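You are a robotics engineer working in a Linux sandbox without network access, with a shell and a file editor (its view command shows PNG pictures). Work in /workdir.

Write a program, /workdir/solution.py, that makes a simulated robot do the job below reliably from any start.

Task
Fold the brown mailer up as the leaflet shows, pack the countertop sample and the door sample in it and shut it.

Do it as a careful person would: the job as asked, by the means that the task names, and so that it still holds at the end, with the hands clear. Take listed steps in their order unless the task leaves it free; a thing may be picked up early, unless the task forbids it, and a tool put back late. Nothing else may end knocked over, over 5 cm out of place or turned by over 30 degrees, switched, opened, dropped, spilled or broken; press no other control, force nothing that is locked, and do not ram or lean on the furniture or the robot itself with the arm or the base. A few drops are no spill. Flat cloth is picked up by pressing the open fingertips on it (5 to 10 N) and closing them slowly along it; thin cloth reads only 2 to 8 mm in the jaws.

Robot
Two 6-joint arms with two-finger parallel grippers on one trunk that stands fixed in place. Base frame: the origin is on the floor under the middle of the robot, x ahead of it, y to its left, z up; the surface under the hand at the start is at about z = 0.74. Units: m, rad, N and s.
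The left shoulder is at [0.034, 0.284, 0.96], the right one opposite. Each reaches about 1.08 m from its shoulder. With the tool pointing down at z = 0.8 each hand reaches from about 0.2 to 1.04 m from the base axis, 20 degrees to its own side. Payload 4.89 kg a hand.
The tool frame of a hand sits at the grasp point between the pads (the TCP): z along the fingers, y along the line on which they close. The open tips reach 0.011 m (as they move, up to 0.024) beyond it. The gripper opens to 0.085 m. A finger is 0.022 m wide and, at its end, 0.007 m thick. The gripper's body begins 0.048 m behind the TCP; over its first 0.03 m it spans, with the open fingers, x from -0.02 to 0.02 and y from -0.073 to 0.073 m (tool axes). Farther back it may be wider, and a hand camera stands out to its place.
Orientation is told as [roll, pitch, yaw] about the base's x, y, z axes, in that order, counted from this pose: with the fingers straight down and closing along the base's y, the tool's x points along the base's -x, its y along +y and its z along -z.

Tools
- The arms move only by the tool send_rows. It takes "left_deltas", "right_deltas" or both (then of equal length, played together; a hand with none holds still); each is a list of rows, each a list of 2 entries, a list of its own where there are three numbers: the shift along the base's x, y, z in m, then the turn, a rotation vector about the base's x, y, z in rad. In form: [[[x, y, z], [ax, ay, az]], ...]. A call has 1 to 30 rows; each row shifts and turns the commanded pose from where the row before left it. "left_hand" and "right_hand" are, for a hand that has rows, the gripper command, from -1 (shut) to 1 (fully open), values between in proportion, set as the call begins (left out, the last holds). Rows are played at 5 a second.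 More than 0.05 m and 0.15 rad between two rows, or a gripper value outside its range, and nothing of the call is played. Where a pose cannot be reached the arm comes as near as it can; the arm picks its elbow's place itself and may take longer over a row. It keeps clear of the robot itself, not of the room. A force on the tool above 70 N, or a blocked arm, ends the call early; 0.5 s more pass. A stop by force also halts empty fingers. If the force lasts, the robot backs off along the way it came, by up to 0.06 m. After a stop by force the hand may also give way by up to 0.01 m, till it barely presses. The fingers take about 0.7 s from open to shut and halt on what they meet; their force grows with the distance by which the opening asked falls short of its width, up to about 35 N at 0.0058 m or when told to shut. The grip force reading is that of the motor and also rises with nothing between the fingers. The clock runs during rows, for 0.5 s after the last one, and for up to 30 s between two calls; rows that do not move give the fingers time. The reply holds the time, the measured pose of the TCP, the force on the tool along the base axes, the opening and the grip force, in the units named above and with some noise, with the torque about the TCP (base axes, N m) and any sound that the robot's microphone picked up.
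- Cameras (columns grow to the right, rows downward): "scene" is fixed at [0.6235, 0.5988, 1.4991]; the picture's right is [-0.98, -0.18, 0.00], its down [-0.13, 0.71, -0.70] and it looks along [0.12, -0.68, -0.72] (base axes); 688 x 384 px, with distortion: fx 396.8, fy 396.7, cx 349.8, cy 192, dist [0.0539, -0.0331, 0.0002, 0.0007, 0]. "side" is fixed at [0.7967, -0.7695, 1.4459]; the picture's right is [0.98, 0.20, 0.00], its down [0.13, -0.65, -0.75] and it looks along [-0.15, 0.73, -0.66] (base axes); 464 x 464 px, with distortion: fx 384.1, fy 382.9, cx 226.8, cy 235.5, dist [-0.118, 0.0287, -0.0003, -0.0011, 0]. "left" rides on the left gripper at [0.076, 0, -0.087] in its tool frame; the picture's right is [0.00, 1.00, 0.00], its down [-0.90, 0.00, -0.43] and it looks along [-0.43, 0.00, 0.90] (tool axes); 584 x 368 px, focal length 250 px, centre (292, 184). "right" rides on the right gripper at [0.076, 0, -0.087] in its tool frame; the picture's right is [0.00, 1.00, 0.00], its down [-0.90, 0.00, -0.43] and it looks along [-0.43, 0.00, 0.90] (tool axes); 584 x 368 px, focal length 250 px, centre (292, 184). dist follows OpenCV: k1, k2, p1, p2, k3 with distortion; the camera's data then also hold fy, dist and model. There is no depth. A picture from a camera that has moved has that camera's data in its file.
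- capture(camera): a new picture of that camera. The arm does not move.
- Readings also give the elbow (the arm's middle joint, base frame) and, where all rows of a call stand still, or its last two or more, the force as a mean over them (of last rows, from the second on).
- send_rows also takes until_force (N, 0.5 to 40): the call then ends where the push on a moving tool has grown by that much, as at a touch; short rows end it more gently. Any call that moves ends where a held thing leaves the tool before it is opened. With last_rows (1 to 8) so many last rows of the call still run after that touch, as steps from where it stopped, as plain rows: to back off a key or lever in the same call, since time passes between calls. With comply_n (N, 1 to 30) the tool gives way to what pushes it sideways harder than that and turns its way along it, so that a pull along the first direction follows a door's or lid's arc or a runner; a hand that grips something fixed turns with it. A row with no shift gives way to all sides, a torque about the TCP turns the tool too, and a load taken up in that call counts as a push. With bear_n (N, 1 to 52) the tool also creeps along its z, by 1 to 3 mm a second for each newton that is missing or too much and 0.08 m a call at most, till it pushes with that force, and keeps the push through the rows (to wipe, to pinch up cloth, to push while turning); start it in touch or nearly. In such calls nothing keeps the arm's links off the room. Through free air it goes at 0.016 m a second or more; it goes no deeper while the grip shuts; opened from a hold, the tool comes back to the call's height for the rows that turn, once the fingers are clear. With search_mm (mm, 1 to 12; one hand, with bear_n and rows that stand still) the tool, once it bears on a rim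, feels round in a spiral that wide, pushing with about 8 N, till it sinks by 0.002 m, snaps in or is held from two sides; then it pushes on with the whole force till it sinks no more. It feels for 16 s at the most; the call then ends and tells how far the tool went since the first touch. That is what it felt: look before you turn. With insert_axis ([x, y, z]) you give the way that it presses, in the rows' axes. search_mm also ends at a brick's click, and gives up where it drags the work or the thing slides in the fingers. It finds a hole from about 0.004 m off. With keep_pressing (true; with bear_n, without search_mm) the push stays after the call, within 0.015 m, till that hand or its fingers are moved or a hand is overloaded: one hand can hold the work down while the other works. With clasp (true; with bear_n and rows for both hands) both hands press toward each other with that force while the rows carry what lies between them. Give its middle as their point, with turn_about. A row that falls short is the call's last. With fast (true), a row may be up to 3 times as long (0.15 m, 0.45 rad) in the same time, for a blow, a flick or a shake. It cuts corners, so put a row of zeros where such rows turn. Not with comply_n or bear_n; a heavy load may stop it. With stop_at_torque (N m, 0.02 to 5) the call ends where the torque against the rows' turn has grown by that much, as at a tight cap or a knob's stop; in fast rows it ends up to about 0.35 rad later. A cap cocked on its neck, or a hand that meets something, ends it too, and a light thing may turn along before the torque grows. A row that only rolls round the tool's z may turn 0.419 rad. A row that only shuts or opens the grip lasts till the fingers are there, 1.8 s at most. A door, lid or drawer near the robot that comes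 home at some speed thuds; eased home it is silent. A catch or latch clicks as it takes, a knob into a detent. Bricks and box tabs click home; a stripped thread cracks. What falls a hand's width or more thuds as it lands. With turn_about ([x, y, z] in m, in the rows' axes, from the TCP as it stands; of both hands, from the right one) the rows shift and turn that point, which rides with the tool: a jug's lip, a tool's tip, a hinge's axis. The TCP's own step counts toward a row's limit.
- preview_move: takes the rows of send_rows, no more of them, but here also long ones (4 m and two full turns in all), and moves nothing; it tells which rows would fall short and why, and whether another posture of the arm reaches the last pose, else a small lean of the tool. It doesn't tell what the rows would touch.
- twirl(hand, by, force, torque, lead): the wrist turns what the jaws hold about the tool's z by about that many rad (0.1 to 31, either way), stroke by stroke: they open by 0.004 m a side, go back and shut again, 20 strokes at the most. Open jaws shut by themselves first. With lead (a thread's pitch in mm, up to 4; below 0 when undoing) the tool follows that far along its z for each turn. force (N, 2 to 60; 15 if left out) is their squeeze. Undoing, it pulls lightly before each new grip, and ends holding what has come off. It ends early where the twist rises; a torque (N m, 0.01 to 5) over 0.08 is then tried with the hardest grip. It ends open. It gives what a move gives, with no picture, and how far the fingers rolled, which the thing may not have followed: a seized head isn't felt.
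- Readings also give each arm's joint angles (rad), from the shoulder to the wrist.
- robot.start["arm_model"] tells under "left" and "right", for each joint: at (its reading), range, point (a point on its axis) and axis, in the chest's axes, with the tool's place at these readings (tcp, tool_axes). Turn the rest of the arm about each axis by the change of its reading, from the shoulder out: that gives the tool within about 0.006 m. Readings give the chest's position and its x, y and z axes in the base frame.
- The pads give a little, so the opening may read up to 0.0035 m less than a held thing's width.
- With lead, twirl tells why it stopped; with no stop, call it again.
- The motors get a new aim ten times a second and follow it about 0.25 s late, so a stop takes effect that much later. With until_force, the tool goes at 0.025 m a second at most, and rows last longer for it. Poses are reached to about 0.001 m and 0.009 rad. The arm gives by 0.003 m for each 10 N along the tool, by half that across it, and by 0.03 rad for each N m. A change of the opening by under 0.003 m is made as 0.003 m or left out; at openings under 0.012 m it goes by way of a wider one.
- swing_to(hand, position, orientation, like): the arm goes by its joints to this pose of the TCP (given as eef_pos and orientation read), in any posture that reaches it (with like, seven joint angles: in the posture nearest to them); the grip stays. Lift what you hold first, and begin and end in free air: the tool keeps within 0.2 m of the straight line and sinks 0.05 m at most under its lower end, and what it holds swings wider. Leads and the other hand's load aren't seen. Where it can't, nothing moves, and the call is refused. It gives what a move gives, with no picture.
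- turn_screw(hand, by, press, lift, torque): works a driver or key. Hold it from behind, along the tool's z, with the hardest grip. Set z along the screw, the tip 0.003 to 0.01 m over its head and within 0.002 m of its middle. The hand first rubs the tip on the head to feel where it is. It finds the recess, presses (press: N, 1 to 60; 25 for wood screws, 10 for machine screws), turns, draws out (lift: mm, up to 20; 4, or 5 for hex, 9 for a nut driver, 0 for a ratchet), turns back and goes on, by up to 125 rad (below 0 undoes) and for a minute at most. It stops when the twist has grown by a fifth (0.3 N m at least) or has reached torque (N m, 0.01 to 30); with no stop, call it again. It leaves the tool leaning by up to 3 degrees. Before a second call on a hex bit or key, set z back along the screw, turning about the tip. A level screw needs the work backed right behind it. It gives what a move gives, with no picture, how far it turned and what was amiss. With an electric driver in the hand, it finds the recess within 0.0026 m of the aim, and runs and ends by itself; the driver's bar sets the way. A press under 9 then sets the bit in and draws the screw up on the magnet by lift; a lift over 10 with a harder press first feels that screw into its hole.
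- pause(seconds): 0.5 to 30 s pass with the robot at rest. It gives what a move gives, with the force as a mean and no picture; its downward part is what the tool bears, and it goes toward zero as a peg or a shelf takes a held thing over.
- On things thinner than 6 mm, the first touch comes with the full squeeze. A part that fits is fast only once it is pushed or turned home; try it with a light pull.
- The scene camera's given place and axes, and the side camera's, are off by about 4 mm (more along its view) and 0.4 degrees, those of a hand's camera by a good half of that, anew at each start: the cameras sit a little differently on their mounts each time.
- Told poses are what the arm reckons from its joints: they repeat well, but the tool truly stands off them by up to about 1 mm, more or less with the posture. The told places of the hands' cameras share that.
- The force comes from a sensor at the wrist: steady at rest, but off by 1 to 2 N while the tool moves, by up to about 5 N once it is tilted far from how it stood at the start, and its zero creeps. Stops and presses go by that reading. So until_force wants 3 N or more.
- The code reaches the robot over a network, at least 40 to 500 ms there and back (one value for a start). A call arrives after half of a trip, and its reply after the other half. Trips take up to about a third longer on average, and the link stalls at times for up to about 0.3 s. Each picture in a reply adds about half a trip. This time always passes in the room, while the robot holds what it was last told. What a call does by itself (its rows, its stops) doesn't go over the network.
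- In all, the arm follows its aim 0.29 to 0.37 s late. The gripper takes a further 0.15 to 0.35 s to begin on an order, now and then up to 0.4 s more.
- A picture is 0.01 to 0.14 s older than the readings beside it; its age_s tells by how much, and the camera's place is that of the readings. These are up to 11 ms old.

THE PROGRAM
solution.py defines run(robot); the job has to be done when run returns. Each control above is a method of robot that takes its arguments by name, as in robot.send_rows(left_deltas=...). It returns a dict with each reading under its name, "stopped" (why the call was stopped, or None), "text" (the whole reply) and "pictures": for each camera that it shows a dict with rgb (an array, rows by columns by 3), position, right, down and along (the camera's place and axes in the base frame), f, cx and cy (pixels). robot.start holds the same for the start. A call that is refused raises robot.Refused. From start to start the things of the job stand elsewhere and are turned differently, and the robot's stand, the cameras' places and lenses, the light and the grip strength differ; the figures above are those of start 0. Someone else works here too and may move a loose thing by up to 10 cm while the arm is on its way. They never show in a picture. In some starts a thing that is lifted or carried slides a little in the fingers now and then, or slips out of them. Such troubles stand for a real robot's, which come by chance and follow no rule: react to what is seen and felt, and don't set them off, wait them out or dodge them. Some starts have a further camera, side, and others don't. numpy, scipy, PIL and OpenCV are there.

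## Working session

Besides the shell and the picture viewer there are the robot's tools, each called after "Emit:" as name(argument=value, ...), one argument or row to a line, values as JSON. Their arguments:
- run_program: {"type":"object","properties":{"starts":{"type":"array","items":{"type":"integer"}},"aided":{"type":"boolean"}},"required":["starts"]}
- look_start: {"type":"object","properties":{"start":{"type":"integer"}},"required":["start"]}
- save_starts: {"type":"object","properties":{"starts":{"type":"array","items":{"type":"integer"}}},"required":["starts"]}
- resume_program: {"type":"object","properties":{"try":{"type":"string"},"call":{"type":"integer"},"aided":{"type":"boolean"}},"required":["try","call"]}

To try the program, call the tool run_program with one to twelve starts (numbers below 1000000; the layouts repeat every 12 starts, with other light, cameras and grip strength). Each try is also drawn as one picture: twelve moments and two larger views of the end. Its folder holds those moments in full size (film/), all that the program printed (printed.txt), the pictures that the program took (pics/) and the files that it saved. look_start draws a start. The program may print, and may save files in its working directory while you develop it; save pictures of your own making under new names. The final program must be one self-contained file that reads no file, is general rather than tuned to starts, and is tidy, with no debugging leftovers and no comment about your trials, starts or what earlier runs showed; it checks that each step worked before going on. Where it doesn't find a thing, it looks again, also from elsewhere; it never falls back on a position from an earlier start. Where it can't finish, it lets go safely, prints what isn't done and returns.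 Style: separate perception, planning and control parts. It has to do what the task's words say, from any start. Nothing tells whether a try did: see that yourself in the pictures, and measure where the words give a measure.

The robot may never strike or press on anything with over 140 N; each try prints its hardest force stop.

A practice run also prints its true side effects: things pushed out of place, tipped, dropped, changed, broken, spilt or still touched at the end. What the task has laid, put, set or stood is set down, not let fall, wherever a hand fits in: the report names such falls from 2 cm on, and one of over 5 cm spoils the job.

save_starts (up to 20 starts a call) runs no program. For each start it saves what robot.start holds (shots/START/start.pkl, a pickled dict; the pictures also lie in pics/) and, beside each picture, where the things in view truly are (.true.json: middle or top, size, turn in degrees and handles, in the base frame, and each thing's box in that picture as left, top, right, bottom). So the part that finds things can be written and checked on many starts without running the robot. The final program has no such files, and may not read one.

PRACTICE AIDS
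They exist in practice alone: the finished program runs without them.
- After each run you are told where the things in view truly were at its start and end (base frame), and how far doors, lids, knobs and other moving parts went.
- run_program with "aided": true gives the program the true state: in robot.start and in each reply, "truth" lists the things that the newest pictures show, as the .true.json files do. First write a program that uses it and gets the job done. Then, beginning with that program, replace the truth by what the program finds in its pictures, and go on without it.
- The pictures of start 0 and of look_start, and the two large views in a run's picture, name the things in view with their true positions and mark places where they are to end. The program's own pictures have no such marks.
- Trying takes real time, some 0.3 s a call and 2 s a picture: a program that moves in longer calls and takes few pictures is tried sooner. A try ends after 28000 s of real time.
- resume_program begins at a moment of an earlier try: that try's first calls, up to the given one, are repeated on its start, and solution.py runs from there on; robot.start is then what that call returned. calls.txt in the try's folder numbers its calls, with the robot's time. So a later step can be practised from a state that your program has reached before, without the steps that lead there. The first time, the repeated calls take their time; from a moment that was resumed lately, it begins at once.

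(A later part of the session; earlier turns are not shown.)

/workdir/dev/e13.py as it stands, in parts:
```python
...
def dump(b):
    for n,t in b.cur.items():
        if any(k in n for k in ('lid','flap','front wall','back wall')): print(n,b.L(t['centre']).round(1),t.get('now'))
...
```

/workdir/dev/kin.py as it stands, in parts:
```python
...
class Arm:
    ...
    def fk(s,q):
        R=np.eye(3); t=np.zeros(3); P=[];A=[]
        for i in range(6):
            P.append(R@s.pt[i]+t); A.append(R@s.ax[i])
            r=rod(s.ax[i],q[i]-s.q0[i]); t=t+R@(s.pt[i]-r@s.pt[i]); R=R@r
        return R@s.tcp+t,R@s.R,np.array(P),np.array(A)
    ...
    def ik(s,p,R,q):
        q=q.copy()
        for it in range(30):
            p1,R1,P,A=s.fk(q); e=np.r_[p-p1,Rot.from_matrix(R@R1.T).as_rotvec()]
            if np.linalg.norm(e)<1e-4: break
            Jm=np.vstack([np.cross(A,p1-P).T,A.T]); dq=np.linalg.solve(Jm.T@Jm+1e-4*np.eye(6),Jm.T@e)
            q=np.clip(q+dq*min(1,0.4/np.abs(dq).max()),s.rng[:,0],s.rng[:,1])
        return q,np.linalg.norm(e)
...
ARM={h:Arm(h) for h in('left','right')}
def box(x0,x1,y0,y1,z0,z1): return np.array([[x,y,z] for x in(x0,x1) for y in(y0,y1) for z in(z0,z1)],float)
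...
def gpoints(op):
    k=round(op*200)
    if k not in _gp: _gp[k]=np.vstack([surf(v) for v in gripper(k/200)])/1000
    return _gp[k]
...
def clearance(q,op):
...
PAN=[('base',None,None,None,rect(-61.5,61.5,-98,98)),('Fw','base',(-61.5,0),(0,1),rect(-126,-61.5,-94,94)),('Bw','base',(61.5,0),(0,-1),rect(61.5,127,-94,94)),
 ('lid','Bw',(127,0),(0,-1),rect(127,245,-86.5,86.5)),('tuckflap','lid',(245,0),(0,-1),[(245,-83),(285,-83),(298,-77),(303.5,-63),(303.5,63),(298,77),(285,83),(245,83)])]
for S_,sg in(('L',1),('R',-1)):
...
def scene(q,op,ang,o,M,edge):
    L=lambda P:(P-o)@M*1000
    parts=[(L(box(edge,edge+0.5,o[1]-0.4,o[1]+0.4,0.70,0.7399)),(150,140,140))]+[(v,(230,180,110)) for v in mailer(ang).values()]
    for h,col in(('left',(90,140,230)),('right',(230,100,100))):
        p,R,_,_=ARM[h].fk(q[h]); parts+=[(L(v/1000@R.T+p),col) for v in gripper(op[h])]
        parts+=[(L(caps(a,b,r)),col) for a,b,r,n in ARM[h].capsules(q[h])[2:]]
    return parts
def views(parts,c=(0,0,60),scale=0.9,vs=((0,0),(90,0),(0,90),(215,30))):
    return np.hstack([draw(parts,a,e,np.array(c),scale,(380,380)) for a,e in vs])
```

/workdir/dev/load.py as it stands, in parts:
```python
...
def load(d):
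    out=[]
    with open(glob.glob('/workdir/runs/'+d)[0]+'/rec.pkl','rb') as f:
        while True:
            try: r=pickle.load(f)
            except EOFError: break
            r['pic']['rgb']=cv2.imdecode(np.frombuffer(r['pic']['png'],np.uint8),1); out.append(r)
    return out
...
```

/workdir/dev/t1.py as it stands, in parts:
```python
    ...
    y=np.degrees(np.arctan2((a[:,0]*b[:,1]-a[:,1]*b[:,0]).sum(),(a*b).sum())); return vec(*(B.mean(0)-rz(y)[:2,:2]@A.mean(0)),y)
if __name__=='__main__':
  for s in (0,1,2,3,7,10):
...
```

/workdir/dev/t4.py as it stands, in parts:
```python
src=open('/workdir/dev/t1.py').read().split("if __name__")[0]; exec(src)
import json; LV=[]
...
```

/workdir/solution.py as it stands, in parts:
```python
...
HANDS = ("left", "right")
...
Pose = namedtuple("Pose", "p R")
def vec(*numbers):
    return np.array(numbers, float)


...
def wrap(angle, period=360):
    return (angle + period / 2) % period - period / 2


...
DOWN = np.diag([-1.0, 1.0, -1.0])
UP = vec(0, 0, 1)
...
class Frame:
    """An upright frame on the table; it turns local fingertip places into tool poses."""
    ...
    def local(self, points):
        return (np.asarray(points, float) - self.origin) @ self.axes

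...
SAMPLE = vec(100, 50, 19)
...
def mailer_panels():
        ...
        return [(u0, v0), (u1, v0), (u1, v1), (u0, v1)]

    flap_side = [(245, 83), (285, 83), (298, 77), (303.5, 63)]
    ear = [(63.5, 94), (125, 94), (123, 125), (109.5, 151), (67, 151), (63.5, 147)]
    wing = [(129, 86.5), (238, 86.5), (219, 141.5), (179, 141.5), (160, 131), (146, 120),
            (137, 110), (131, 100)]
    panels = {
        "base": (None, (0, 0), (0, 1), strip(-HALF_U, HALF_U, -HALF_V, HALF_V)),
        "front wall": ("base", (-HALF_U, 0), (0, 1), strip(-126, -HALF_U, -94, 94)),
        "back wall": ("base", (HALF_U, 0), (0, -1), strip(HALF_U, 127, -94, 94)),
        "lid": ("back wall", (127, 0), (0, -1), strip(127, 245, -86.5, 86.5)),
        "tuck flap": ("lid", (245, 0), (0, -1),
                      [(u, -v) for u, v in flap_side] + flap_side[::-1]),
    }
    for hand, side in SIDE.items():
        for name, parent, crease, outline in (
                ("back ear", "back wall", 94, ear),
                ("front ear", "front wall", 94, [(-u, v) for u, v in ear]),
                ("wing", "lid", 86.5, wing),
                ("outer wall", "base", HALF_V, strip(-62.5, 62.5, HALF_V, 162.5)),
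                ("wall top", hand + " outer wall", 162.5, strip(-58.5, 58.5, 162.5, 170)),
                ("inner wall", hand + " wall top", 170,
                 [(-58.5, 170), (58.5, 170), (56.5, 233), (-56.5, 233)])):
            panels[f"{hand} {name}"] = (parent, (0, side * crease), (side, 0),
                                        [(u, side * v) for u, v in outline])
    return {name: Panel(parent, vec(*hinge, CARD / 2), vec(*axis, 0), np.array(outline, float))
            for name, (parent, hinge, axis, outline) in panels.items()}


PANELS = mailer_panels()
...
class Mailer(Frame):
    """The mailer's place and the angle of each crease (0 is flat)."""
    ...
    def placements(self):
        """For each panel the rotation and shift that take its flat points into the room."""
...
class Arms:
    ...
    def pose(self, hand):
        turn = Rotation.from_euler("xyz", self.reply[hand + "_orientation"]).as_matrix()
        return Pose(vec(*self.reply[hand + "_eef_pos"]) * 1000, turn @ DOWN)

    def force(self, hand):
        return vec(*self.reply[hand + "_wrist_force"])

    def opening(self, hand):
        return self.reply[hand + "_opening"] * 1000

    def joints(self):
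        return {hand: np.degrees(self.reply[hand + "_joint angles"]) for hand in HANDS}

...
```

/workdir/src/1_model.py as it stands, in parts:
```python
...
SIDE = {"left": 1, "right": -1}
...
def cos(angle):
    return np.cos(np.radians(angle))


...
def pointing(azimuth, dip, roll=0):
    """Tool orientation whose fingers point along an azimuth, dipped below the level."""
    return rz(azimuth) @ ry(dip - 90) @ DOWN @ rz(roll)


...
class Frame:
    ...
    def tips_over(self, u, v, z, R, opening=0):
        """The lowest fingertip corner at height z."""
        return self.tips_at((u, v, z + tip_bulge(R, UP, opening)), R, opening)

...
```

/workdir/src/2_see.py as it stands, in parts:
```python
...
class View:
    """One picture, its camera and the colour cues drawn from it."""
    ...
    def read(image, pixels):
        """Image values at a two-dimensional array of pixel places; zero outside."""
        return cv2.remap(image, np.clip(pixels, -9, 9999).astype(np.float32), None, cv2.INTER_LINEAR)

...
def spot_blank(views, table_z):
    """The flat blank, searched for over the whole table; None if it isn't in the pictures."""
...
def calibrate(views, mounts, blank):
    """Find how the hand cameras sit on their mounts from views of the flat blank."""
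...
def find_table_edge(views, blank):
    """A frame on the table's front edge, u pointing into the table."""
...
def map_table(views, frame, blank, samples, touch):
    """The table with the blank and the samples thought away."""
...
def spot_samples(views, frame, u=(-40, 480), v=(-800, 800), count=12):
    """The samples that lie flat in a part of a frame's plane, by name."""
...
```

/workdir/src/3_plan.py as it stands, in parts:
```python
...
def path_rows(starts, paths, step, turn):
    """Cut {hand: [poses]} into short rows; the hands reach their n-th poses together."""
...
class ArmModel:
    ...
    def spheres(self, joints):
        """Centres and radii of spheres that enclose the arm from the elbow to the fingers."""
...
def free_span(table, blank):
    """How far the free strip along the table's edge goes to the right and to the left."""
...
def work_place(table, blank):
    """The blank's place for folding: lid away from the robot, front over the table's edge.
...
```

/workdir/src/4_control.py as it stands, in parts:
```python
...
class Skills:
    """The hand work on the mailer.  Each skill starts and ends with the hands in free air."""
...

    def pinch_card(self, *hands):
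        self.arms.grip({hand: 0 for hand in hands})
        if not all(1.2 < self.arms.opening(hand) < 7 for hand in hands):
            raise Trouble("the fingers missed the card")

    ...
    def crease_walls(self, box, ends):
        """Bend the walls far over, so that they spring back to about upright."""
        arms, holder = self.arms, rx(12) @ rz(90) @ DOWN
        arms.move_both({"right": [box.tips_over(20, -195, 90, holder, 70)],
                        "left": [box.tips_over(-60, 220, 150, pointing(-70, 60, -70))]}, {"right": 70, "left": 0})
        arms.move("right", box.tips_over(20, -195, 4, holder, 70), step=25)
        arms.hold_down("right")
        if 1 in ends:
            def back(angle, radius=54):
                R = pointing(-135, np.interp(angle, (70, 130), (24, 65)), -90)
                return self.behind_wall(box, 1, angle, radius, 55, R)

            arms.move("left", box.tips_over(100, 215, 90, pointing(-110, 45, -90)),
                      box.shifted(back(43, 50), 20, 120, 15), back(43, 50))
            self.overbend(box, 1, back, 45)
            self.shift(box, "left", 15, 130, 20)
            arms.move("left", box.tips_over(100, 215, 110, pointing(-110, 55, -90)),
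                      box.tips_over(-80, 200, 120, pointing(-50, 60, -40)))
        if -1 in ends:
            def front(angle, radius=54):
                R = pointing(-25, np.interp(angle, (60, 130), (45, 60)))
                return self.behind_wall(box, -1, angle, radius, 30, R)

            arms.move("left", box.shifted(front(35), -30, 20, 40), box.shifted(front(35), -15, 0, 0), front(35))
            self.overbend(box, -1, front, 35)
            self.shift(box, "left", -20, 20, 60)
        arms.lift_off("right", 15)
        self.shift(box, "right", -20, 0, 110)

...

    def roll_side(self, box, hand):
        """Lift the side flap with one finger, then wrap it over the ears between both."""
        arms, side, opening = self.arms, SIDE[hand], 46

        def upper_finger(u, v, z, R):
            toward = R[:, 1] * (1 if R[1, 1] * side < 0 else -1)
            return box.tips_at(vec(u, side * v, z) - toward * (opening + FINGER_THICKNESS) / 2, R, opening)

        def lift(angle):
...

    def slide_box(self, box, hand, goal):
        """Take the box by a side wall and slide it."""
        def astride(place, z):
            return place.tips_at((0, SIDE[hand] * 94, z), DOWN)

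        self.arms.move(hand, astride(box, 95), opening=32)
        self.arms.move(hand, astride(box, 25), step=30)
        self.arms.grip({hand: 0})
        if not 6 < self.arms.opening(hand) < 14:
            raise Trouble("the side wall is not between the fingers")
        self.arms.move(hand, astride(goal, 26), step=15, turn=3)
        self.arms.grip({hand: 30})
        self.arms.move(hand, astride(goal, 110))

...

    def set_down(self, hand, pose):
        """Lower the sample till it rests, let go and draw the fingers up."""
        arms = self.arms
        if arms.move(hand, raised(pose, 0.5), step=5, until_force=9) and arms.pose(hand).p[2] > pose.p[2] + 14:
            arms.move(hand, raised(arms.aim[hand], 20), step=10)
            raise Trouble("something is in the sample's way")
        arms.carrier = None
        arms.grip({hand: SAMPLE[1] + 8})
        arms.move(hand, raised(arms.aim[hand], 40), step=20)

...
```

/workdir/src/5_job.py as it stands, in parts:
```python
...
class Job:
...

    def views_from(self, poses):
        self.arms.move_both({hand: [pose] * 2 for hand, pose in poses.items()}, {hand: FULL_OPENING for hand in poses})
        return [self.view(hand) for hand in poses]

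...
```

```bash
cd /workdir; cat > dev/aid.py <<'EOF'


# ---- practice only: logging, recording, truth ----
import pickle as _pk, sys as _sys, zlib as _zl, base64 as _b64, traceback as _tb, time as _time
np.set_printoptions(precision=1, suppress=True, linewidth=250)
_log = open('log.txt', 'w'); _truth = {}; _now = {}
_print = print
def say(*a): _log.write(' '.join(str(x) for x in a) + '\n'); _log.flush()
def print(*a): _print(*a); say('!!', *a)
_SH = {'left': 'L', 'right': 'R', 'front': 'F', 'back': 'B', 'inner': 'i', 'outer': 'o', 'wall': 'w', 'top': 't', 'ear': 'e', 'wing': 'wg', 'tuck': ''}
def _short(n): return ''.join(_SH.get(w, w) for w in n.split())
def _key(n): return 'brown mailer' + ('' if n == 'base' else ' ' + n.replace('wing', 'lid wing'))
def _true_folds(): return {n: _truth[_key(n)]['now'] for n in PANELS if 'now' in _truth.get(_key(n), {})}
def _true_box():
    m = _truth.get('brown mailer')
    return m and Mailer((*vec(*m['centre'][:2]) * 1000, 740), m['yaw'] + 90, _true_folds())
def _fmt(f): return ' '.join('%s=%.0f' % (_short(n), a) for n, a in f.items() if abs(a) >= 1.5)

class Logged:
    def __init__(s, robot):
        s.r, s.Refused, s.start, s.n, s.job, s.last, s.pos = robot, robot.Refused, robot.start, FIRST_CALL, None, {}, {}
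        if 'left_eef_pos' not in s.start: s.start = robot.pause(seconds=0.5); s.n += 1
        s.note(robot.start); s.note(s.start)
    def note(s, r):
        t = r.get('truth') or []
        _now.clear(); _now.update({x['name']: x for x in (t.get('things', []) if isinstance(t, dict) else t)}); _truth.update(_now)
    def where(s):
        f, names = _sys._getframe(2), []
        while f:
            if isinstance(f.f_locals.get('self'), (Skills, Job)) and f.f_code.co_name not in ('shift', 'views_from', 'view'): return f.f_code.co_name
            f = f.f_back
    def capture(s, camera):
        r = s.r.capture(camera=camera); s.n += 1; s.note(r); pic = r['pictures'][camera]; a = s.job.arms
        d = {k: v for k, v in pic.items() if k != 'rgb'}; d['png'] = cv2.imencode('.png', np.ascontiguousarray(pic['rgb']))[1].tobytes()
        with open('rec.pkl', 'ab') as f:
            _pk.dump(dict(tag=s.where(), call=s.n, hand=camera, pic=d, pose=tuple(a.pose(camera)) if camera in HANDS else None, truth=dict(_truth), now=list(_now),
                          opening=a.opening(camera) if camera in HANDS else 0, mount=s.job.mounts.get(camera, np.zeros(6)).copy()), f)
        return r
    def __getattr__(s, name):
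        def call(**a):
            r = getattr(s.r, name)(**a); s.n += 1; s.note(r); box = s.job.box or Frame((0, 0, 740), 0); out = []
            for h in HANDS:
                if h + '_deltas' in a or name != 'send_rows':
                    out.append('%s %s F%s o%.0f' % (h[0], box.local(vec(*r[h + '_eef_pos']) * 1000).round().astype(int), (vec(*r[h + '_wrist_force']) @ box.axes).round().astype(int), r[h + '_opening'] * 1000))
            f = _true_folds(); ch = {n: v for n, v in f.items() if abs(v - s.last.get(n, 0)) >= 2}; s.last.update(ch); mv = []
            for n, t in _now.items():
                if 'centre' in t and 'moves' not in t:
                    p = vec(*vec(*t['centre']) * 1000, t.get('yaw', 0), t.get('tilt', 0))
                    if n in s.pos and np.abs(p - s.pos[n]).max() >= 2: mv.append('%s@%s' % (n.split()[0], p.round().astype(int)))
                    if n not in s.pos or np.abs(p - s.pos[n]).max() >= 2: s.pos[n] = p
            heard = [l for l in r['text'].splitlines() if l.startswith('heard')]
            say(' '.join(('%d %.0fs %s: %s | %s %s %s %s' % (s.n, r['time'], s.where(), ' '.join(out), ' '.join('%s=%.0f' % (_short(n), v) for n, v in ch.items()), ' '.join(mv), ' '.join(heard), 'STOP ' + r['stopped'][:60] if r['stopped'] else '')).split()).replace('[ ', '['))
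            return r
        return call

class Practice(Job):
    def __init__(self, robot):
        robot = Logged(robot); robot.job = self
        if STATE: robot.start = {**_pk.loads(_zl.decompress(_b64.b64decode(STATE)))['start'], **robot.start}
        super().__init__(robot); self.first = 0
        if STATE:
            d = _pk.loads(_zl.decompress(_b64.b64decode(STATE))); self.first = d['stage']
            self.box = Mailer(*d['box']); self.mounts = d['mounts']; self.samples = {n: Frame(*f) for n, f in d['samples'].items()}
            self.table = Table(Frame(*d['frame']), d['free'], d['room'].astype(float), d['touch']); self.skills = Skills(self.arms, self.table)
            self.packed = {n: Frame(*f) for n, f in d.get('packed', {}).items()}
    def save(self, k):
        if not self.table: return
        st = {a: self.robot.start[a] for a in ('arm_model', 'chest position', 'chest axes')}; t = self.table
        with open('state.pkl', 'ab') as f:
            _pk.dump(dict(stage=k, call=self.robot.n, start=st, box=(tuple(self.box.origin), self.box.yaw, self.box.folds), mounts=self.mounts, samples={n: (tuple(f.origin), f.yaw) for n, f in self.samples.items()},
                          packed={n: (tuple(f.origin), f.yaw) for n, f in getattr(self, 'packed', {}).items()},
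                          frame=(tuple(t.frame.origin), t.frame.yaw), free=t.free, room=np.minimum(t.room, 250).astype(np.uint8), touch=t.touch), f)
    def read_mailer(self, views, guess, expected, *more):
        t0 = _time.process_time(); true = _true_box()
        with open('looks.pkl', 'ab') as f: _pk.dump(dict(call=self.robot.n, guess=(tuple(guess.origin), guess.yaw, guess.folds), expected=expected, before=self.box.folds), f)
        try: box = super().read_mailer(views, guess, expected, *more)
        except Trouble as e:
            if not (USE_TRUTH and true): raise
            say('   read failed', e); box = guess
        say('   LOOK %.1fs' % (_time.process_time() - t0), box.origin[:2], '%.1f' % box.yaw, _fmt(box.folds))
        if true:
            say('   err', true.local(box.origin)[:2], '%.1f' % wrap(box.yaw - true.yaw), ' '.join('%s=%.0f(%.0f)' % (_short(n), a, true.folds[n]) for n, a in box.folds.items() if abs(a - true.folds[n]) > 4))
            if USE_TRUTH:
                good = np.linalg.norm(true.local(box.origin)[:2]) < 2.5 and abs(wrap(box.yaw - true.yaw)) < 1.2
                return Mailer((*(box if good else true).origin[:2], guess.origin[2]), (box if good else true).yaw, true.folds)
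        return box
    def stages(self):
        def wrapped(k, name, stage):
            def go():
                say('==', k, name, 'from call', self.robot.n); self.save(k); stage()
                if k == 0: say('   box', self.box.origin, self.box.yaw, 'edge', self.table.frame.origin, self.table.frame.yaw, self.table.touch, {n: (f.origin[:2], round(f.yaw)) for n, f in self.samples.items()}, 'span', free_span(self.table, self.box))
                if k == LAST_STAGE: self.save(k + 1)
            return name, go
        return [wrapped(k, *s) for k, s in enumerate(super().stages())][self.first:LAST_STAGE + 1]

def run(robot):
    try: Practice(robot).run()
    except Exception: say(_tb.format_exc()); raise
EOF
cat > mk <<'EOF'
#!/usr/bin/env python3
"""mk final | mk [truth] [last=K] [from=TRY:STAGE] [extra=dev/file.py]"""
import sys,glob,pickle,zlib,base64
src=''.join(open(f).read() for f in sorted(glob.glob('/workdir/src/*.py')))
a=dict((x.split('=')+[''])[:2] for x in sys.argv[1:])
if 'final' not in a:
    state,first='',0
    if 'from' in a:
        t,k=a['from'].split(':'); f=open(glob.glob('/workdir/runs/'+t+'*')[0]+'/state.pkl','rb')
        while True:
            d=pickle.load(f)
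            if d['stage']==int(k): break
        first=d['call']; state=base64.b64encode(zlib.compress(pickle.dumps(d))).decode(); print('resume at call',first)
    src+='\n\nUSE_TRUTH=%s; LAST_STAGE=%s; FIRST_CALL=%d; STATE=%r\n'%('truth' in a,a.get('last',99),first,state)+open('/workdir/dev/aid.py').read()
    if 'extra' in a: src+=open('/workdir/'+a['extra']).read()
compile(src,'solution.py','exec'); open('/workdir/solution.py','w').write(src)
EOF
chmod +x mk; mkdir -p dev/old; mv dev/e[0-9]*.py dev/old/; cp dev/dry.py dev/old/dry_old.py
cat > dev/dry.py <<'EOF'
"""Dry run of the real program on a recorded survey: python3 dev/dry.py 036_start3 [-v]"""
import sys,os,glob,time; sys.path.insert(0,'/workdir/dev')
import kin; from load import *
exec(''.join(open(f).read() for f in sorted(glob.glob('/workdir/src/*.py'))))
np.set_printoptions(precision=1,suppress=True,linewidth=200)
REN={'front wall':'Fw','back wall':'Bw','tuck flap':'tuckflap','lid':'lid','base':'base'}
for h,S in(('left','L'),('right','R')): REN.update({h+' back ear':S+'Be',h+' front ear':S+'Fe',h+' wing':S+'lidwg',h+' outer wall':S+'ow',h+' wall top':S+'wt',h+' inner wall':S+'iw'})
class Dry:
    class Refused(Exception): pass
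    def __init__(s,T,edge):
        s.q={h:kin.ARM[h].q0.copy() for h in kin.ARM}; s.op={h:0.085 for h in s.q}; s.t=0; s.edge=edge; s.n=0; s.F={h:0 for h in s.q}; s.shut={h:0 for h in s.q}
        s.cmd={h:kin.ARM[h].fk(s.q[h])[:2] for h in s.q}; s.start={**kin.ST,**s.reply()}; s.T=T; s.seg=[]; s.pics=[]
    def reply(s,stop=None):
        r={'time':s.t,'stopped':stop,'text':''}
        for h in s.q:
            p,R=s.cmd[h]; r[h+'_eef_pos']=p.copy(); r[h+'_orientation']=Rotation.from_matrix(R@DOWN).as_euler('xyz'); r[h+'_opening']=s.op[h]
            r[h+'_wrist_force']=vec(0,0,s.F[h]); r[h+'_joint angles']=np.insert(s.q[h],2,0)
        return r
    def where(s):
        f=sys._getframe(2)
        while f:
            if isinstance(f.f_locals.get('self'),(Skills,Job)) and f.f_code.co_name not in('shift','views_from','view','pinch_card','overbend'): return f.f_code.co_name
            f=f.f_back
    def send_rows(s,**a):
        w=s.where(); n=max(len(a.get(h+'_deltas',[])) for h in s.q); s.n+=1
        if not s.seg or s.seg[-1]['name']!=w: s.seg.append(dict(name=w,arms=(9,''),own=9,tab=9,body=9,err=0,dq=0,near={},t=0,box=s.job.box,rows=[]))
        g=s.seg[-1]
        for h in s.q:
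            if h+'_hand' in a:
                s.op[h]=(a[h+'_hand']+1)*0.0425
                if s.op[h]<1e-4 and (not np.any(a[h+'_deltas']) or w=='roll_side'): s.op[h]={'take':0.05,'roll_side':0.009,'slide_box':0.009}.get(w,0.003)
            if h+'_deltas' in a: s.F[h]=a.get('bear_n',0)
        for i in range(n):
            for h in s.q:
                if h+'_deltas' in a:
                    d,t=a[h+'_deltas'][i]; assert np.linalg.norm(d)<=0.0501 and np.linalg.norm(t)<=0.1501
                    p,R=s.cmd[h]; s.cmd[h]=(p+d,Rotation.from_rotvec(t).as_matrix()@R)
                    q,e=kin.ARM[h].ik(*s.cmd[h],s.q[h]); g['dq']=max(g['dq'],np.abs(q-s.q[h]).max()); s.q[h]=q; g['err']=max(g['err'],e)
            if i%2 and i<n-1: continue
            c,o,S,G=kin.clearance(s.q,s.op); g['arms']=min(g['arms'],c); g['own']=min(g['own'],o[0])
            for h in s.q:
                k=S[h][0][S[h][0][:,0]+S[h][0][:,3]>s.edge]; t=S[h][0][[m in('fore','w1','w2','w3') for m in S[h][1]]]; gg=G[h][(kin.gpoints(s.op[h])[:,2]<-0.015)&(G[h][:,0]>s.edge)]
                g['body']=min(g['body'],(np.hypot(np.maximum(t[:,0]-0.115,0),np.maximum(np.abs(t[:,1])-0.15,0))-t[:,3]).min(),(np.hypot(np.maximum(t[:,0]-0.12,0),np.maximum(t[:,2]-0.824,0))-0.102).min())
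                g['tab']=min([g['tab']]+list(gg[:,2]-0.74)+list(k[:,2]-k[:,3]-0.74))
                if h+'_deltas' in a: g['rows'].append((h,np.vstack([np.c_[G[h][::3],np.zeros(len(G[h][::3]))],S[h][0]])*1000,s.n))
            if '%s:%d'%(w,s.n) in sys.argv and i==n-1:
                b=s.job.box; im=kin.views(kin.scene(s.q,s.op,{REN[k]:v for k,v in b.folds.items()},b.origin/1000,b.axes,s.edge)); s.pics.append(im)
        g['t']+=n*0.2+0.8; s.t+=n*0.2+0.8; return s.reply()
    def report(s,after):
        for g in s.seg:
            near={}; box=after if g['name']=='look' else g['box']; pl=box.placements(); pa=after.placements()
            for (name,panel),side in zip(PANELS.items(),MAILER_PLATES.sides):
                if name=='base' or (g['name']!='look' and np.abs(pl[name][0]-pa[name][0]).max()>0.3): continue
                for h,P,n in g['rows']:
                    f=(P[:,:3]-pl[name][1])@pl[name][0]; d=(np.hypot(np.maximum((f[:,:2]@side[0].T-side[1]).max(1),0),np.maximum(np.abs(f[:,2]-1.4)-1.4,0))-P[:,3]).min(); k=h[0]+':'+REN[name]
                    if d<6 and d<near.get(k,(99,))[0]: near[k]=(d,n)
            obst=[(n.split()[0],Frame(vec(*t['centre'])*1000,t['yaw']),vec(*t['size'])*500) for n,t in s.T.items() if 'size' in t and 'centre' in t and not n.startswith('brown') and 'sample' not in n]
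            obst+=[(n[:4],Frame(f.origin+UP*9.5,f.yaw),SAMPLE/2) for n,f in s.job.samples.items()] if g['name'] not in('take','set_down','park','pick') else []
            for name,f,half in obst:
                for h,P,n in g['rows']:
                    d=(np.linalg.norm(np.maximum(np.abs(f.local(P[:,:3]))-half,0),axis=1)-P[:,3]).min(); k=h[0]+':'+name
                    if d<25 and d<near.get(k,(99,))[0]: near[k]=(d,n)
            bad=g['arms'][0]<0.02 or g['own']<0.015 or g['body']<0.005 or g['tab']<0.008 or g['err']>0.002 or g['dq']>0.45
            if '-v' in sys.argv or bad or any(k[2:] not in REN.values() for k in near) or (near and g['name'] in('look','pick','park','put_in')):
                print('%-16s %3.0fs arms %4.0f %-11s own %4.0f body %4.0f table %4.0f ik %.3f dq %.2f  %s'%(g['name'],g['t'],g['arms'][0]*1e3,g['arms'][1],g['own']*1e3,g['body']*1e3,min(g['tab']*1e3,999),g['err'],g['dq'],' '.join('%s=%.0f#%d'%(k,*v) for k,v in near.items())))
        s.seg=[]
def spot_samples_dry(views,frame,*a,**k): return {J.want:frame}
class DryJob(Job):
    def view(self,hand): return None
    def read_mailer(self,views,guess,expected,*a): self.robot.report(guess); return guess
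    def pick(self,name): self.want=name; return super().pick(name)
    def survey(self):
        global spot_samples
        vs=[View(r['pic'],self.mounts[r.get('hand') or r['tag'].split()[1]],Pose(*r['pose'])) for r in R[:8]]
        b,f=spot_blank(vs[:2],740); self.box,f=calibrate(vs,self.mounts,b); edge=find_table_edge(vs[2:6],self.box); self.samples=spot_samples(vs,edge)
        self.table=map_table(vs,edge,self.box,self.samples.values(),{h:0 for h in HANDS}); self.skills=Skills(self.arms,self.table); spot_samples=spot_samples_dry
        print('edge',edge.origin,edge.yaw,'span',free_span(self.table,self.box),'goal',work_place(self.table,self.box).origin,{n:(f.origin[:2],round(f.yaw)) for n,f in self.samples.items()})
        im=np.dstack([self.table.free*120+np.minimum(self.table.room,130)]*3).astype(np.uint8)[::-1,::-1]; cv2.imwrite('/workdir/v/map_%s.png'%sys.argv[1],im)
    def park(self,name,avoid): super().park(name,avoid); print('   parked',name,self.samples[name].origin,round(self.samples[name].yaw))
if __name__=='__main__':
    R=load(sys.argv[1]); T={}; [T.update(r['truth']) for r in R[:9]]; s=int(sys.argv[1].split('start')[1])%12
    if os.path.exists('/workdir/dev/dry_extra.py'): exec(open('/workdir/dev/dry_extra.py').read())
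    d=Dry(T,0.57 if s in(1,5,6) else 0.52); J=d.job=DryJob(d); t0=time.time()
    sb=Skills.slide_blank
    def slide(self,st): print('   stroke to',st.end.origin,round(st.end.yaw)); sb(self,st)
    Skills.slide_blank=slide
    J.run(); d.report(J.box); print('calls',d.n,'robot time %.0f'%d.t,'cpu %.0f'%(time.time()-t0))
    if d.pics: cv2.imwrite('/workdir/v/dry.png',np.vstack(d.pics)[:,:,::-1])
EOF
timeout 550 python3 dev/dry.py 036_start3 -v
```

```text
edge [522.   86.1 740. ] 0.0 span (np.float64(-484.0), np.float64(292.0)) goal [545.  -21.9 740. ] {'door sample': (array([ 709.2, -302.8]), 4), 'countertop sample': (array([ 750.6, -195.8]), -36)}
   parked countertop sample [ 842.  -253.9  740. ] 0
pick               7s arms  241 grip-grip   own   92 body  203 table  116 ik 0.000 dq 0.18  
take               6s arms  265 lgrip-w2    own   92 body  203 table   42 ik 0.000 dq 0.05  
park               2s arms  282 lgrip-w2    own   94 body  203 table   74 ik 0.000 dq 0.15  
set_down           5s arms  358 lgrip-w2    own  103 body  203 table   42 ik 0.000 dq 0.03  
park               1s arms  360 lgrip-w2    own  103 body  203 table  129 ik 0.000 dq 0.09  
look               3s arms  148 grip-grip   own  107 body  192 table  184 ik 0.000 dq 0.07  
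   stroke to [545.  -21.9 740. ] 0
slide_blank       17s arms  208 grip-grip   own   95 body  193 table   41 ik 0.000 dq 0.16  
look               2s arms  148 grip-grip   own  109 body  186 table  128 ik 0.000 dq 0.10  
raise_back        26s arms   42 lgrip-w3    own   76 body    1 table   16 ik 0.000 dq 0.16  r:Fw=0#23 l:teal=24#24
look               2s arms  148 grip-grip   own   90 body  145 table  113 ik 0.000 dq 0.21  
raise_front       15s arms   50 grip-grip   own   94 body  -20 table   34 ik 0.000 dq 0.31  
look               2s arms   98 grip-grip   own  104 body   63 table  157 ik 0.000 dq 0.18  
crease_walls      41s arms  175 grip-grip   own   90 body  -29 table    7 ik 0.000 dq 0.24  r:Riw=2#45
look               3s arms  148 grip-grip   own   98 body   51 table  179 ik 0.000 dq 0.16  
pin_base           7s arms  153 grip-grip   own   98 body  154 table   42 ik 0.000 dq 0.15  
fold_ear          19s arms   35 grip-grip   own   98 body   87 table   32 ik 0.000 dq 0.20  r:Bw=4#70 r:Rlidwg=0#70
unpin_base         4s arms  130 grip-grip   own   98 body  153 table   48 ik 0.000 dq 0.09  
look               2s arms  148 grip-grip   own  107 body  186 table   87 ik 0.000 dq 0.12  
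pin_base           7s arms  152 grip-grip   own   99 body  166 table   42 ik 0.000 dq 0.15  
fold_ear          19s arms   37 grip-grip   own   99 body   78 table   28 ik 0.000 dq 0.18  l:Bw=4#83 l:Llidwg=3#83
straighten_back    7s arms  102 grip-grip   own   99 body  178 table   42 ik 0.000 dq 0.26  l:Llidwg=0#89
straighten_front   7s arms   53 grip-grip   own   99 body   53 table   42 ik 0.000 dq 0.32  l:Fw=0#93
unpin_base         4s arms  153 grip-grip   own   99 body   76 table   48 ik 0.000 dq 0.09  
look               2s arms  148 grip-grip   own  110 body  131 table  217 ik 0.000 dq 0.34  
pin_base           7s arms  152 grip-grip   own   99 body  166 table   42 ik 0.000 dq 0.15  
roll_side         10s arms   28 grip-grip   own   99 body   11 table   42 ik 0.000 dq 0.20  l:LBe=6#107 l:LFe=3#107
unpin_base         4s arms   30 grip-grip   own   99 body  165 table   48 ik 0.000 dq 0.09  
roll_side         14s arms  118 grip-grip   own  100 body  177 table   46 ik 0.000 dq 0.11  l:LBe=0#112 l:LFe=0#112
seat_tabs          7s arms  120 grip-grip   own  100 body  177 table  112 ik 0.000 dq 0.02  
look               2s arms  108 grip-grip   own  110 body  183 table  174 ik 0.000 dq 0.14  
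pin_base           7s arms  153 grip-grip   own   98 body  154 table   42 ik 0.000 dq 0.15  l:Lwt=5#125 l:Liw=4#125
roll_side         10s arms   28 grip-grip   own   98 body   12 table   42 ik 0.000 dq 0.19  r:RFe=3#131
unpin_base         4s arms   30 grip-grip   own   98 body  153 table   48 ik 0.000 dq 0.09  l:Liw=5#132
roll_side         14s arms  118 lgrip-w3    own  100 body  182 table   46 ik 0.000 dq 0.11  r:lid=5#135 r:tuckflap=5#141 r:RBe=0#136 r:RFe=0#136 r:Rlidwg=5#135
seat_tabs          7s arms  120 grip-grip   own  100 body  182 table  112 ik 0.000 dq 0.02  r:lid=0#143 r:tuckflap=0#142 r:Rlidwg=5#143
look               2s arms  108 grip-grip   own  109 body  186 table  174 ik 0.000 dq 0.14  
slide_box          9s arms  130 grip-grip   own  104 body  186 table   65 ik 0.000 dq 0.14  r:Bw=0#150 r:lid=-32#150 r:tuckflap=-28#150 r:RBe=4#149 r:RFe=4#149 r:Rlidwg=-36#150 r:Row=0#149 r:Rwt=2#150 r:Riw=0#149
look               2s arms  139 grip-grip   own  112 body  206 table  176 ik 0.000 dq 0.14  
pick               4s arms  168 grip-grip   own  102 body  209 table  116 ik 0.000 dq 0.13  
take               6s arms  279 lgrip-w2    own  103 body  209 table   42 ik 0.000 dq 0.04  
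put_in             6s arms   14 lgrip-w3    own   97 body  175 table   74 ik 0.000 dq 0.11  r:door=22#160
set_down           7s arms   12 lgrip-w2    own   97 body  181 table   45 ik 0.000 dq 0.04  r:Lwt=6#163 r:Liw=5#163
push_aside         6s arms   13 lgrip-w2    own   97 body  174 table   45 ik 0.000 dq 0.10  
look               2s arms   43 grip-grip   own  105 body  180 table  161 ik 0.000 dq 0.13  
pick               4s arms  168 grip-grip   own  103 body  209 table  116 ik 0.000 dq 0.13  
take               6s arms  314 lgrip-w2    own  106 body  209 table   42 ik 0.000 dq 0.05  
put_in             5s arms   60 lgrip-w3    own   98 body  188 table   74 ik 0.000 dq 0.05  
set_down           7s arms   56 lgrip-w2    own   98 body  189 table   45 ik 0.000 dq 0.04  r:Rwt=5#179 r:Riw=4#179
put_in             1s arms   57 grip-grip   own   98 body  179 table  122 ik 0.000 dq 0.07  
look               2s arms   67 grip-grip   own  108 body  187 table  180 ik 0.000 dq 0.15  
look               1s arms  129 grip-grip   own  130 body  183 table  264 ik 0.000 dq 0.13  
crease_flap       19s arms   62 grip-grip   own   47 body  158 table   70 ik 0.000 dq 0.23  l:Low=6#185 l:Lwt=6#185
look               4s arms   70 grip-grip   own   57 body  161 table  141 ik 0.000 dq 0.13  
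fold_wings        13s arms   43 grip-grip   own   63 body  127 table   87 ik 0.000 dq 0.22  
leave_wing         4s arms   44 grip-grip   own   62 body   79 table   87 ik 0.000 dq 0.09  
tuck_flap          6s arms   52 grip-grip   own   63 body   84 table   87 ik 0.000 dq 0.22  
leave_wing         4s arms   54 grip-grip   own   59 body   80 table   87 ik 0.000 dq 0.08  
tuck_flap         23s arms   47 grip-grip   own   77 body   90 table   32 ik 0.000 dq 0.25  r:Fw=6#218 l:Bw=3#210
look               4s arms  148 grip-grip   own   82 body  172 table  110 ik 0.000 dq 0.11  
press_lid         10s arms   17 grip-grip   own   99 body  170 table  110 ik 0.000 dq 0.15  r:tuckflap=0#225
look               2s arms   49 grip-grip   own  108 body  181 table  177 ik 0.000 dq 0.15  
The mailer is folded, packed and shut.
calls 228 robot time 449 cpu 7
```

```bash
cd /workdir; python3 - <<'EOF'
import re
s=open('dev/dry.py').read()
s=s.replace("g['body']=min(g['body'],(np.hypot(np.maximum(t[:,0]-0.115,0),np.maximum(np.abs(t[:,1])-0.15,0))-t[:,3]).min(),(np.hypot(np.maximum(t[:,0]-0.12,0),np.maximum(t[:,2]-0.824,0))-0.102).min())",
"""b1,b2=(np.hypot(np.maximum(t[:,0]-0.115,0),np.maximum(np.abs(t[:,1])-0.15,0))-t[:,3]).min(),(np.hypot(np.maximum(t[:,0]-0.12,0),np.maximum(t[:,2]-0.824,0))-0.102).min(); g['body']=min(g['body'],b1,b2)
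                if min(b1,b2)<0.008 and '-b' in sys.argv: print('    body',w,s.n,i,h,'trunk %.0f plate %.0f'%(b1*1e3,b2*1e3),s.job.box.local(s.cmd[h][0]*1e3),kin.ARM[h].fk(s.q[h])[2][3:5].ravel()*1e3)""")
open('dev/dry.py','w').write(s)
EOF
python3 dev/dry.py 036_start3 -b | grep "  body "|grep trunk; grep -rh "out of reach" runs/0{18,19,20,21,22,23,24,25}*/log.txt | cut -c1-300 | head; ls runs | head -40 | tr '\n' ' '
```

```text
    body raise_back 23 6 right trunk 56 plate 7 [-114.3  -10.    -2. ] [ 310.7 -185.7  890.   225.8  -91.1  890. ]
    body raise_back 23 8 right trunk 56 plate 3 [-114.3  -10.    -9.3] [ 310.7 -185.7  882.8  225.8  -91.1  882.8]
    body raise_back 23 9 right trunk 56 plate 1 [-114.3  -10.   -12.9] [ 310.7 -185.7  879.1  225.8  -91.1  879.2]
    body raise_back 24 0 right trunk 56 plate 1 [-114.3  -10.   -12.9] [ 310.7 -185.7  879.1  225.8  -91.1  879.2]
    body raise_back 24 2 right trunk 56 plate 1 [-114.3  -10.   -12.9] [ 310.7 -185.7  879.1  225.8  -91.1  879.2]
    body raise_back 25 0 right trunk 56 plate 4 [-114.3  -10.    -8.1] [ 310.7 -185.7  883.9  225.8  -91.1  883.9]
    body raise_front 37 0 left trunk 16 plate 6 [-170.1   72.1   49.2] [260.  260.  930.9 183.3 158.6 930.9]
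    body raise_front 37 2 left trunk 20 plate -19 [-165.1   64.6   15.2] [266.2 252.4 897.  188.7 151.7 897. ]
    body raise_front 37 4 left trunk 32 plate -20 [-151.6   58.4   -1.8] [278.4 246.2 879.9 201.8 144.8 879.9]
    body raise_front 37 5 left trunk 42 plate -11 [-140.6   55.9   -1.8] [287.5 243.8 879.8 212.2 141.5 879.8]
    body crease_walls 55 4 left trunk 9 plate -9 [-159.    57.2   78.4] [255.6 251.5 920.  175.2 153.  920. ]
    body crease_walls 55 6 left trunk 23 plate -29 [-144.    37.2   38.4] [272.9 231.1 880.1 190.9 134.  880.1]
    body crease_walls 55 7 left trunk 37 plate -17 [-129.    37.2   38.4] [284.3 231.6 879.9 204.9 132.4 879.9]
    body crease_walls 56 0 left trunk 37 plate -17 [-129.    37.2   38.4] [284.3 231.6 879.9 204.9 132.4 879.9]
REACH ["left hand out of reach, approached as far as the arm can: row 9 (row 9: the arm would meet the robot's body; short by 0.006 m and 0.087 rad)"]
REACH ['right hand out of reach, approached as far as the arm can: row 12 (row 12: joint 3 at its end (1 is at the shoulder); short by 0.007 m and 0.017 rad)']
REACH ["left hand out of reach, approached as far as the arm can: row 8 (row 8: the arm would meet the robot's body; short by 0.045 m and 0.0 rad)"]
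002_start0 003_start0 004_start5 005_start5 006_start5 007_start8 008_start8 009_start8 010_start8 011_start8 012_start8 013_start8 014_start8 015_start8 016_start8 017_start8 018_start8 019_start8 020_start5 021_start5 022_start5 023_start5 024_start5 025_start5 026_start5 027_start5 028_start5 029_start5 030_start5 031_start5 032_start5 033_start5 034_start5 035_start5 036_start0 036_start1 036_start10 036_start2 036_start3 036_start7 
```

```bash
cd /workdir; cat > dev/t6.py <<'EOF'
import sys; sys.path.insert(0,'/workdir/dev'); import kin,glob
exec(''.join(open(f).read() for f in sorted(glob.glob('/workdir/src/*.py'))))
def metric(h,pose):
    A=kin.ARM[h]; q=A.q0.copy(); p0,R0=A.fk(q)[:2]
    for row in path_rows({h:Pose(p0*1000,R0)},{h:[pose]},60,15): q,e=A.ik(row[h].p/1000,row[h].R,q)
    S,n=kin.spheres(h,q); t=S[[m in('fore','w1','w2','w3') for m in n]]
    return 1e3*(np.hypot(np.maximum(t[:,0]-0.115,0),np.maximum(np.abs(t[:,1])-0.15,0))-t[:,3]).min(),1e3*(np.hypot(np.maximum(t[:,0]-0.12,0),np.maximum(t[:,2]-0.824,0))-0.102).min()
if __name__=='__main__':
  for y in(-25,40):
    box=Mailer((543,y,740),0)
    for h in HANDS:
      print(h,y,'raise_front; eff dip 58')
      for az in(-50,-40,-25,-10,0,10,25,40,50):
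        dip=np.degrees(np.arctan(np.tan(np.radians(58))*cos(az))); R=pointing(az,dip)
        print('  az',az,'dip %.0f'%dip,'%.0f %.0f'%metric(h,box.tips_over(-128,50*SIDE[h],-28,R)),end=' |')
      print()
  box=Mailer((543,-25,740),0)
  for dip in(55,58,61,64): print('presser',dip,metric('right',box.tips_over(-108,-10,-28,pointing(0,dip),85)))
EOF
python3 dev/t6.py; grep -n "aim(25\|aim(-25" dev/steps.py dev/old/e*.py | head
```

```text
left -25 raise_front; eff dip 58
  az -50 dip 46 70 -8 |  az -40 dip 51 53 -13 |  az -25 dip 55 41 -11 |  az -10 dip 58 39 -4 |  az 0 dip 58 38 1 |  az 10 dip 58 39 8 |  az 25 dip 55 44 20 |  az 40 dip 51 55 37 |  az 50 dip 46 68 52 |
right -25 raise_front; eff dip 58
  az -50 dip 46 62 43 |  az -40 dip 51 49 28 |  az -25 dip 55 39 13 |  az -10 dip 58 34 1 |  az 0 dip 58 33 -5 |  az 10 dip 58 34 -10 |  az 25 dip 55 44 -16 |  az 40 dip 51 66 -19 |  az 50 dip 46 87 -16 |
left 40 raise_front; eff dip 58
  az -50 dip 46 93 -18 |  az -40 dip 51 72 -21 |  az -25 dip 55 49 -18 |  az -10 dip 58 35 -12 |  az 0 dip 58 31 -7 |  az 10 dip 58 32 -1 |  az 25 dip 55 37 10 |  az 40 dip 51 47 26 |  az 50 dip 46 60 41 |
right 40 raise_front; eff dip 58
  az -50 dip 46 69 54 |  az -40 dip 51 56 39 |  az -25 dip 55 46 22 |  az -10 dip 58 41 10 |  az 0 dip 58 40 3 |  az 10 dip 58 40 -3 |  az 25 dip 55 43 -9 |  az 40 dip 51 52 -11 |  az 50 dip 46 67 -6 |
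presser 55 (np.float64(53.520179071010276), np.float64(-0.4282419738655535))
presser 58 (np.float64(61.77548218683817), np.float64(12.156911383555194))
presser 61 (np.float64(70.5180213526565), np.float64(25.08549058682315))
presser 64 (np.float64(79.71640660728332), np.float64(38.24003160628155))
dev/steps.py:26:    b.frame(); RW=aim(-25,55)
dev/steps.py:27:    b.run({'left':[b.tips(100,260,220,aim(-90,60,-90),0),b.tips(-100,160,160,aim(-25,70),0),b.tips(-160,70,40,RW,0)],'right':[b.tips(15,-35,30,R0,85)]*3})
dev/steps.py:48:    Rf=lambda a:aim(-25,np.interp(a,[60,130],[45,60]))
dev/steps.py:123:    Rf=lambda a:aim(-25,np.interp(a,[60,130],[45,60]))
dev/old/e9.py:18:    Rf=lambda a:aim(-25,np.interp(a,[60,130],[45,60]))
```

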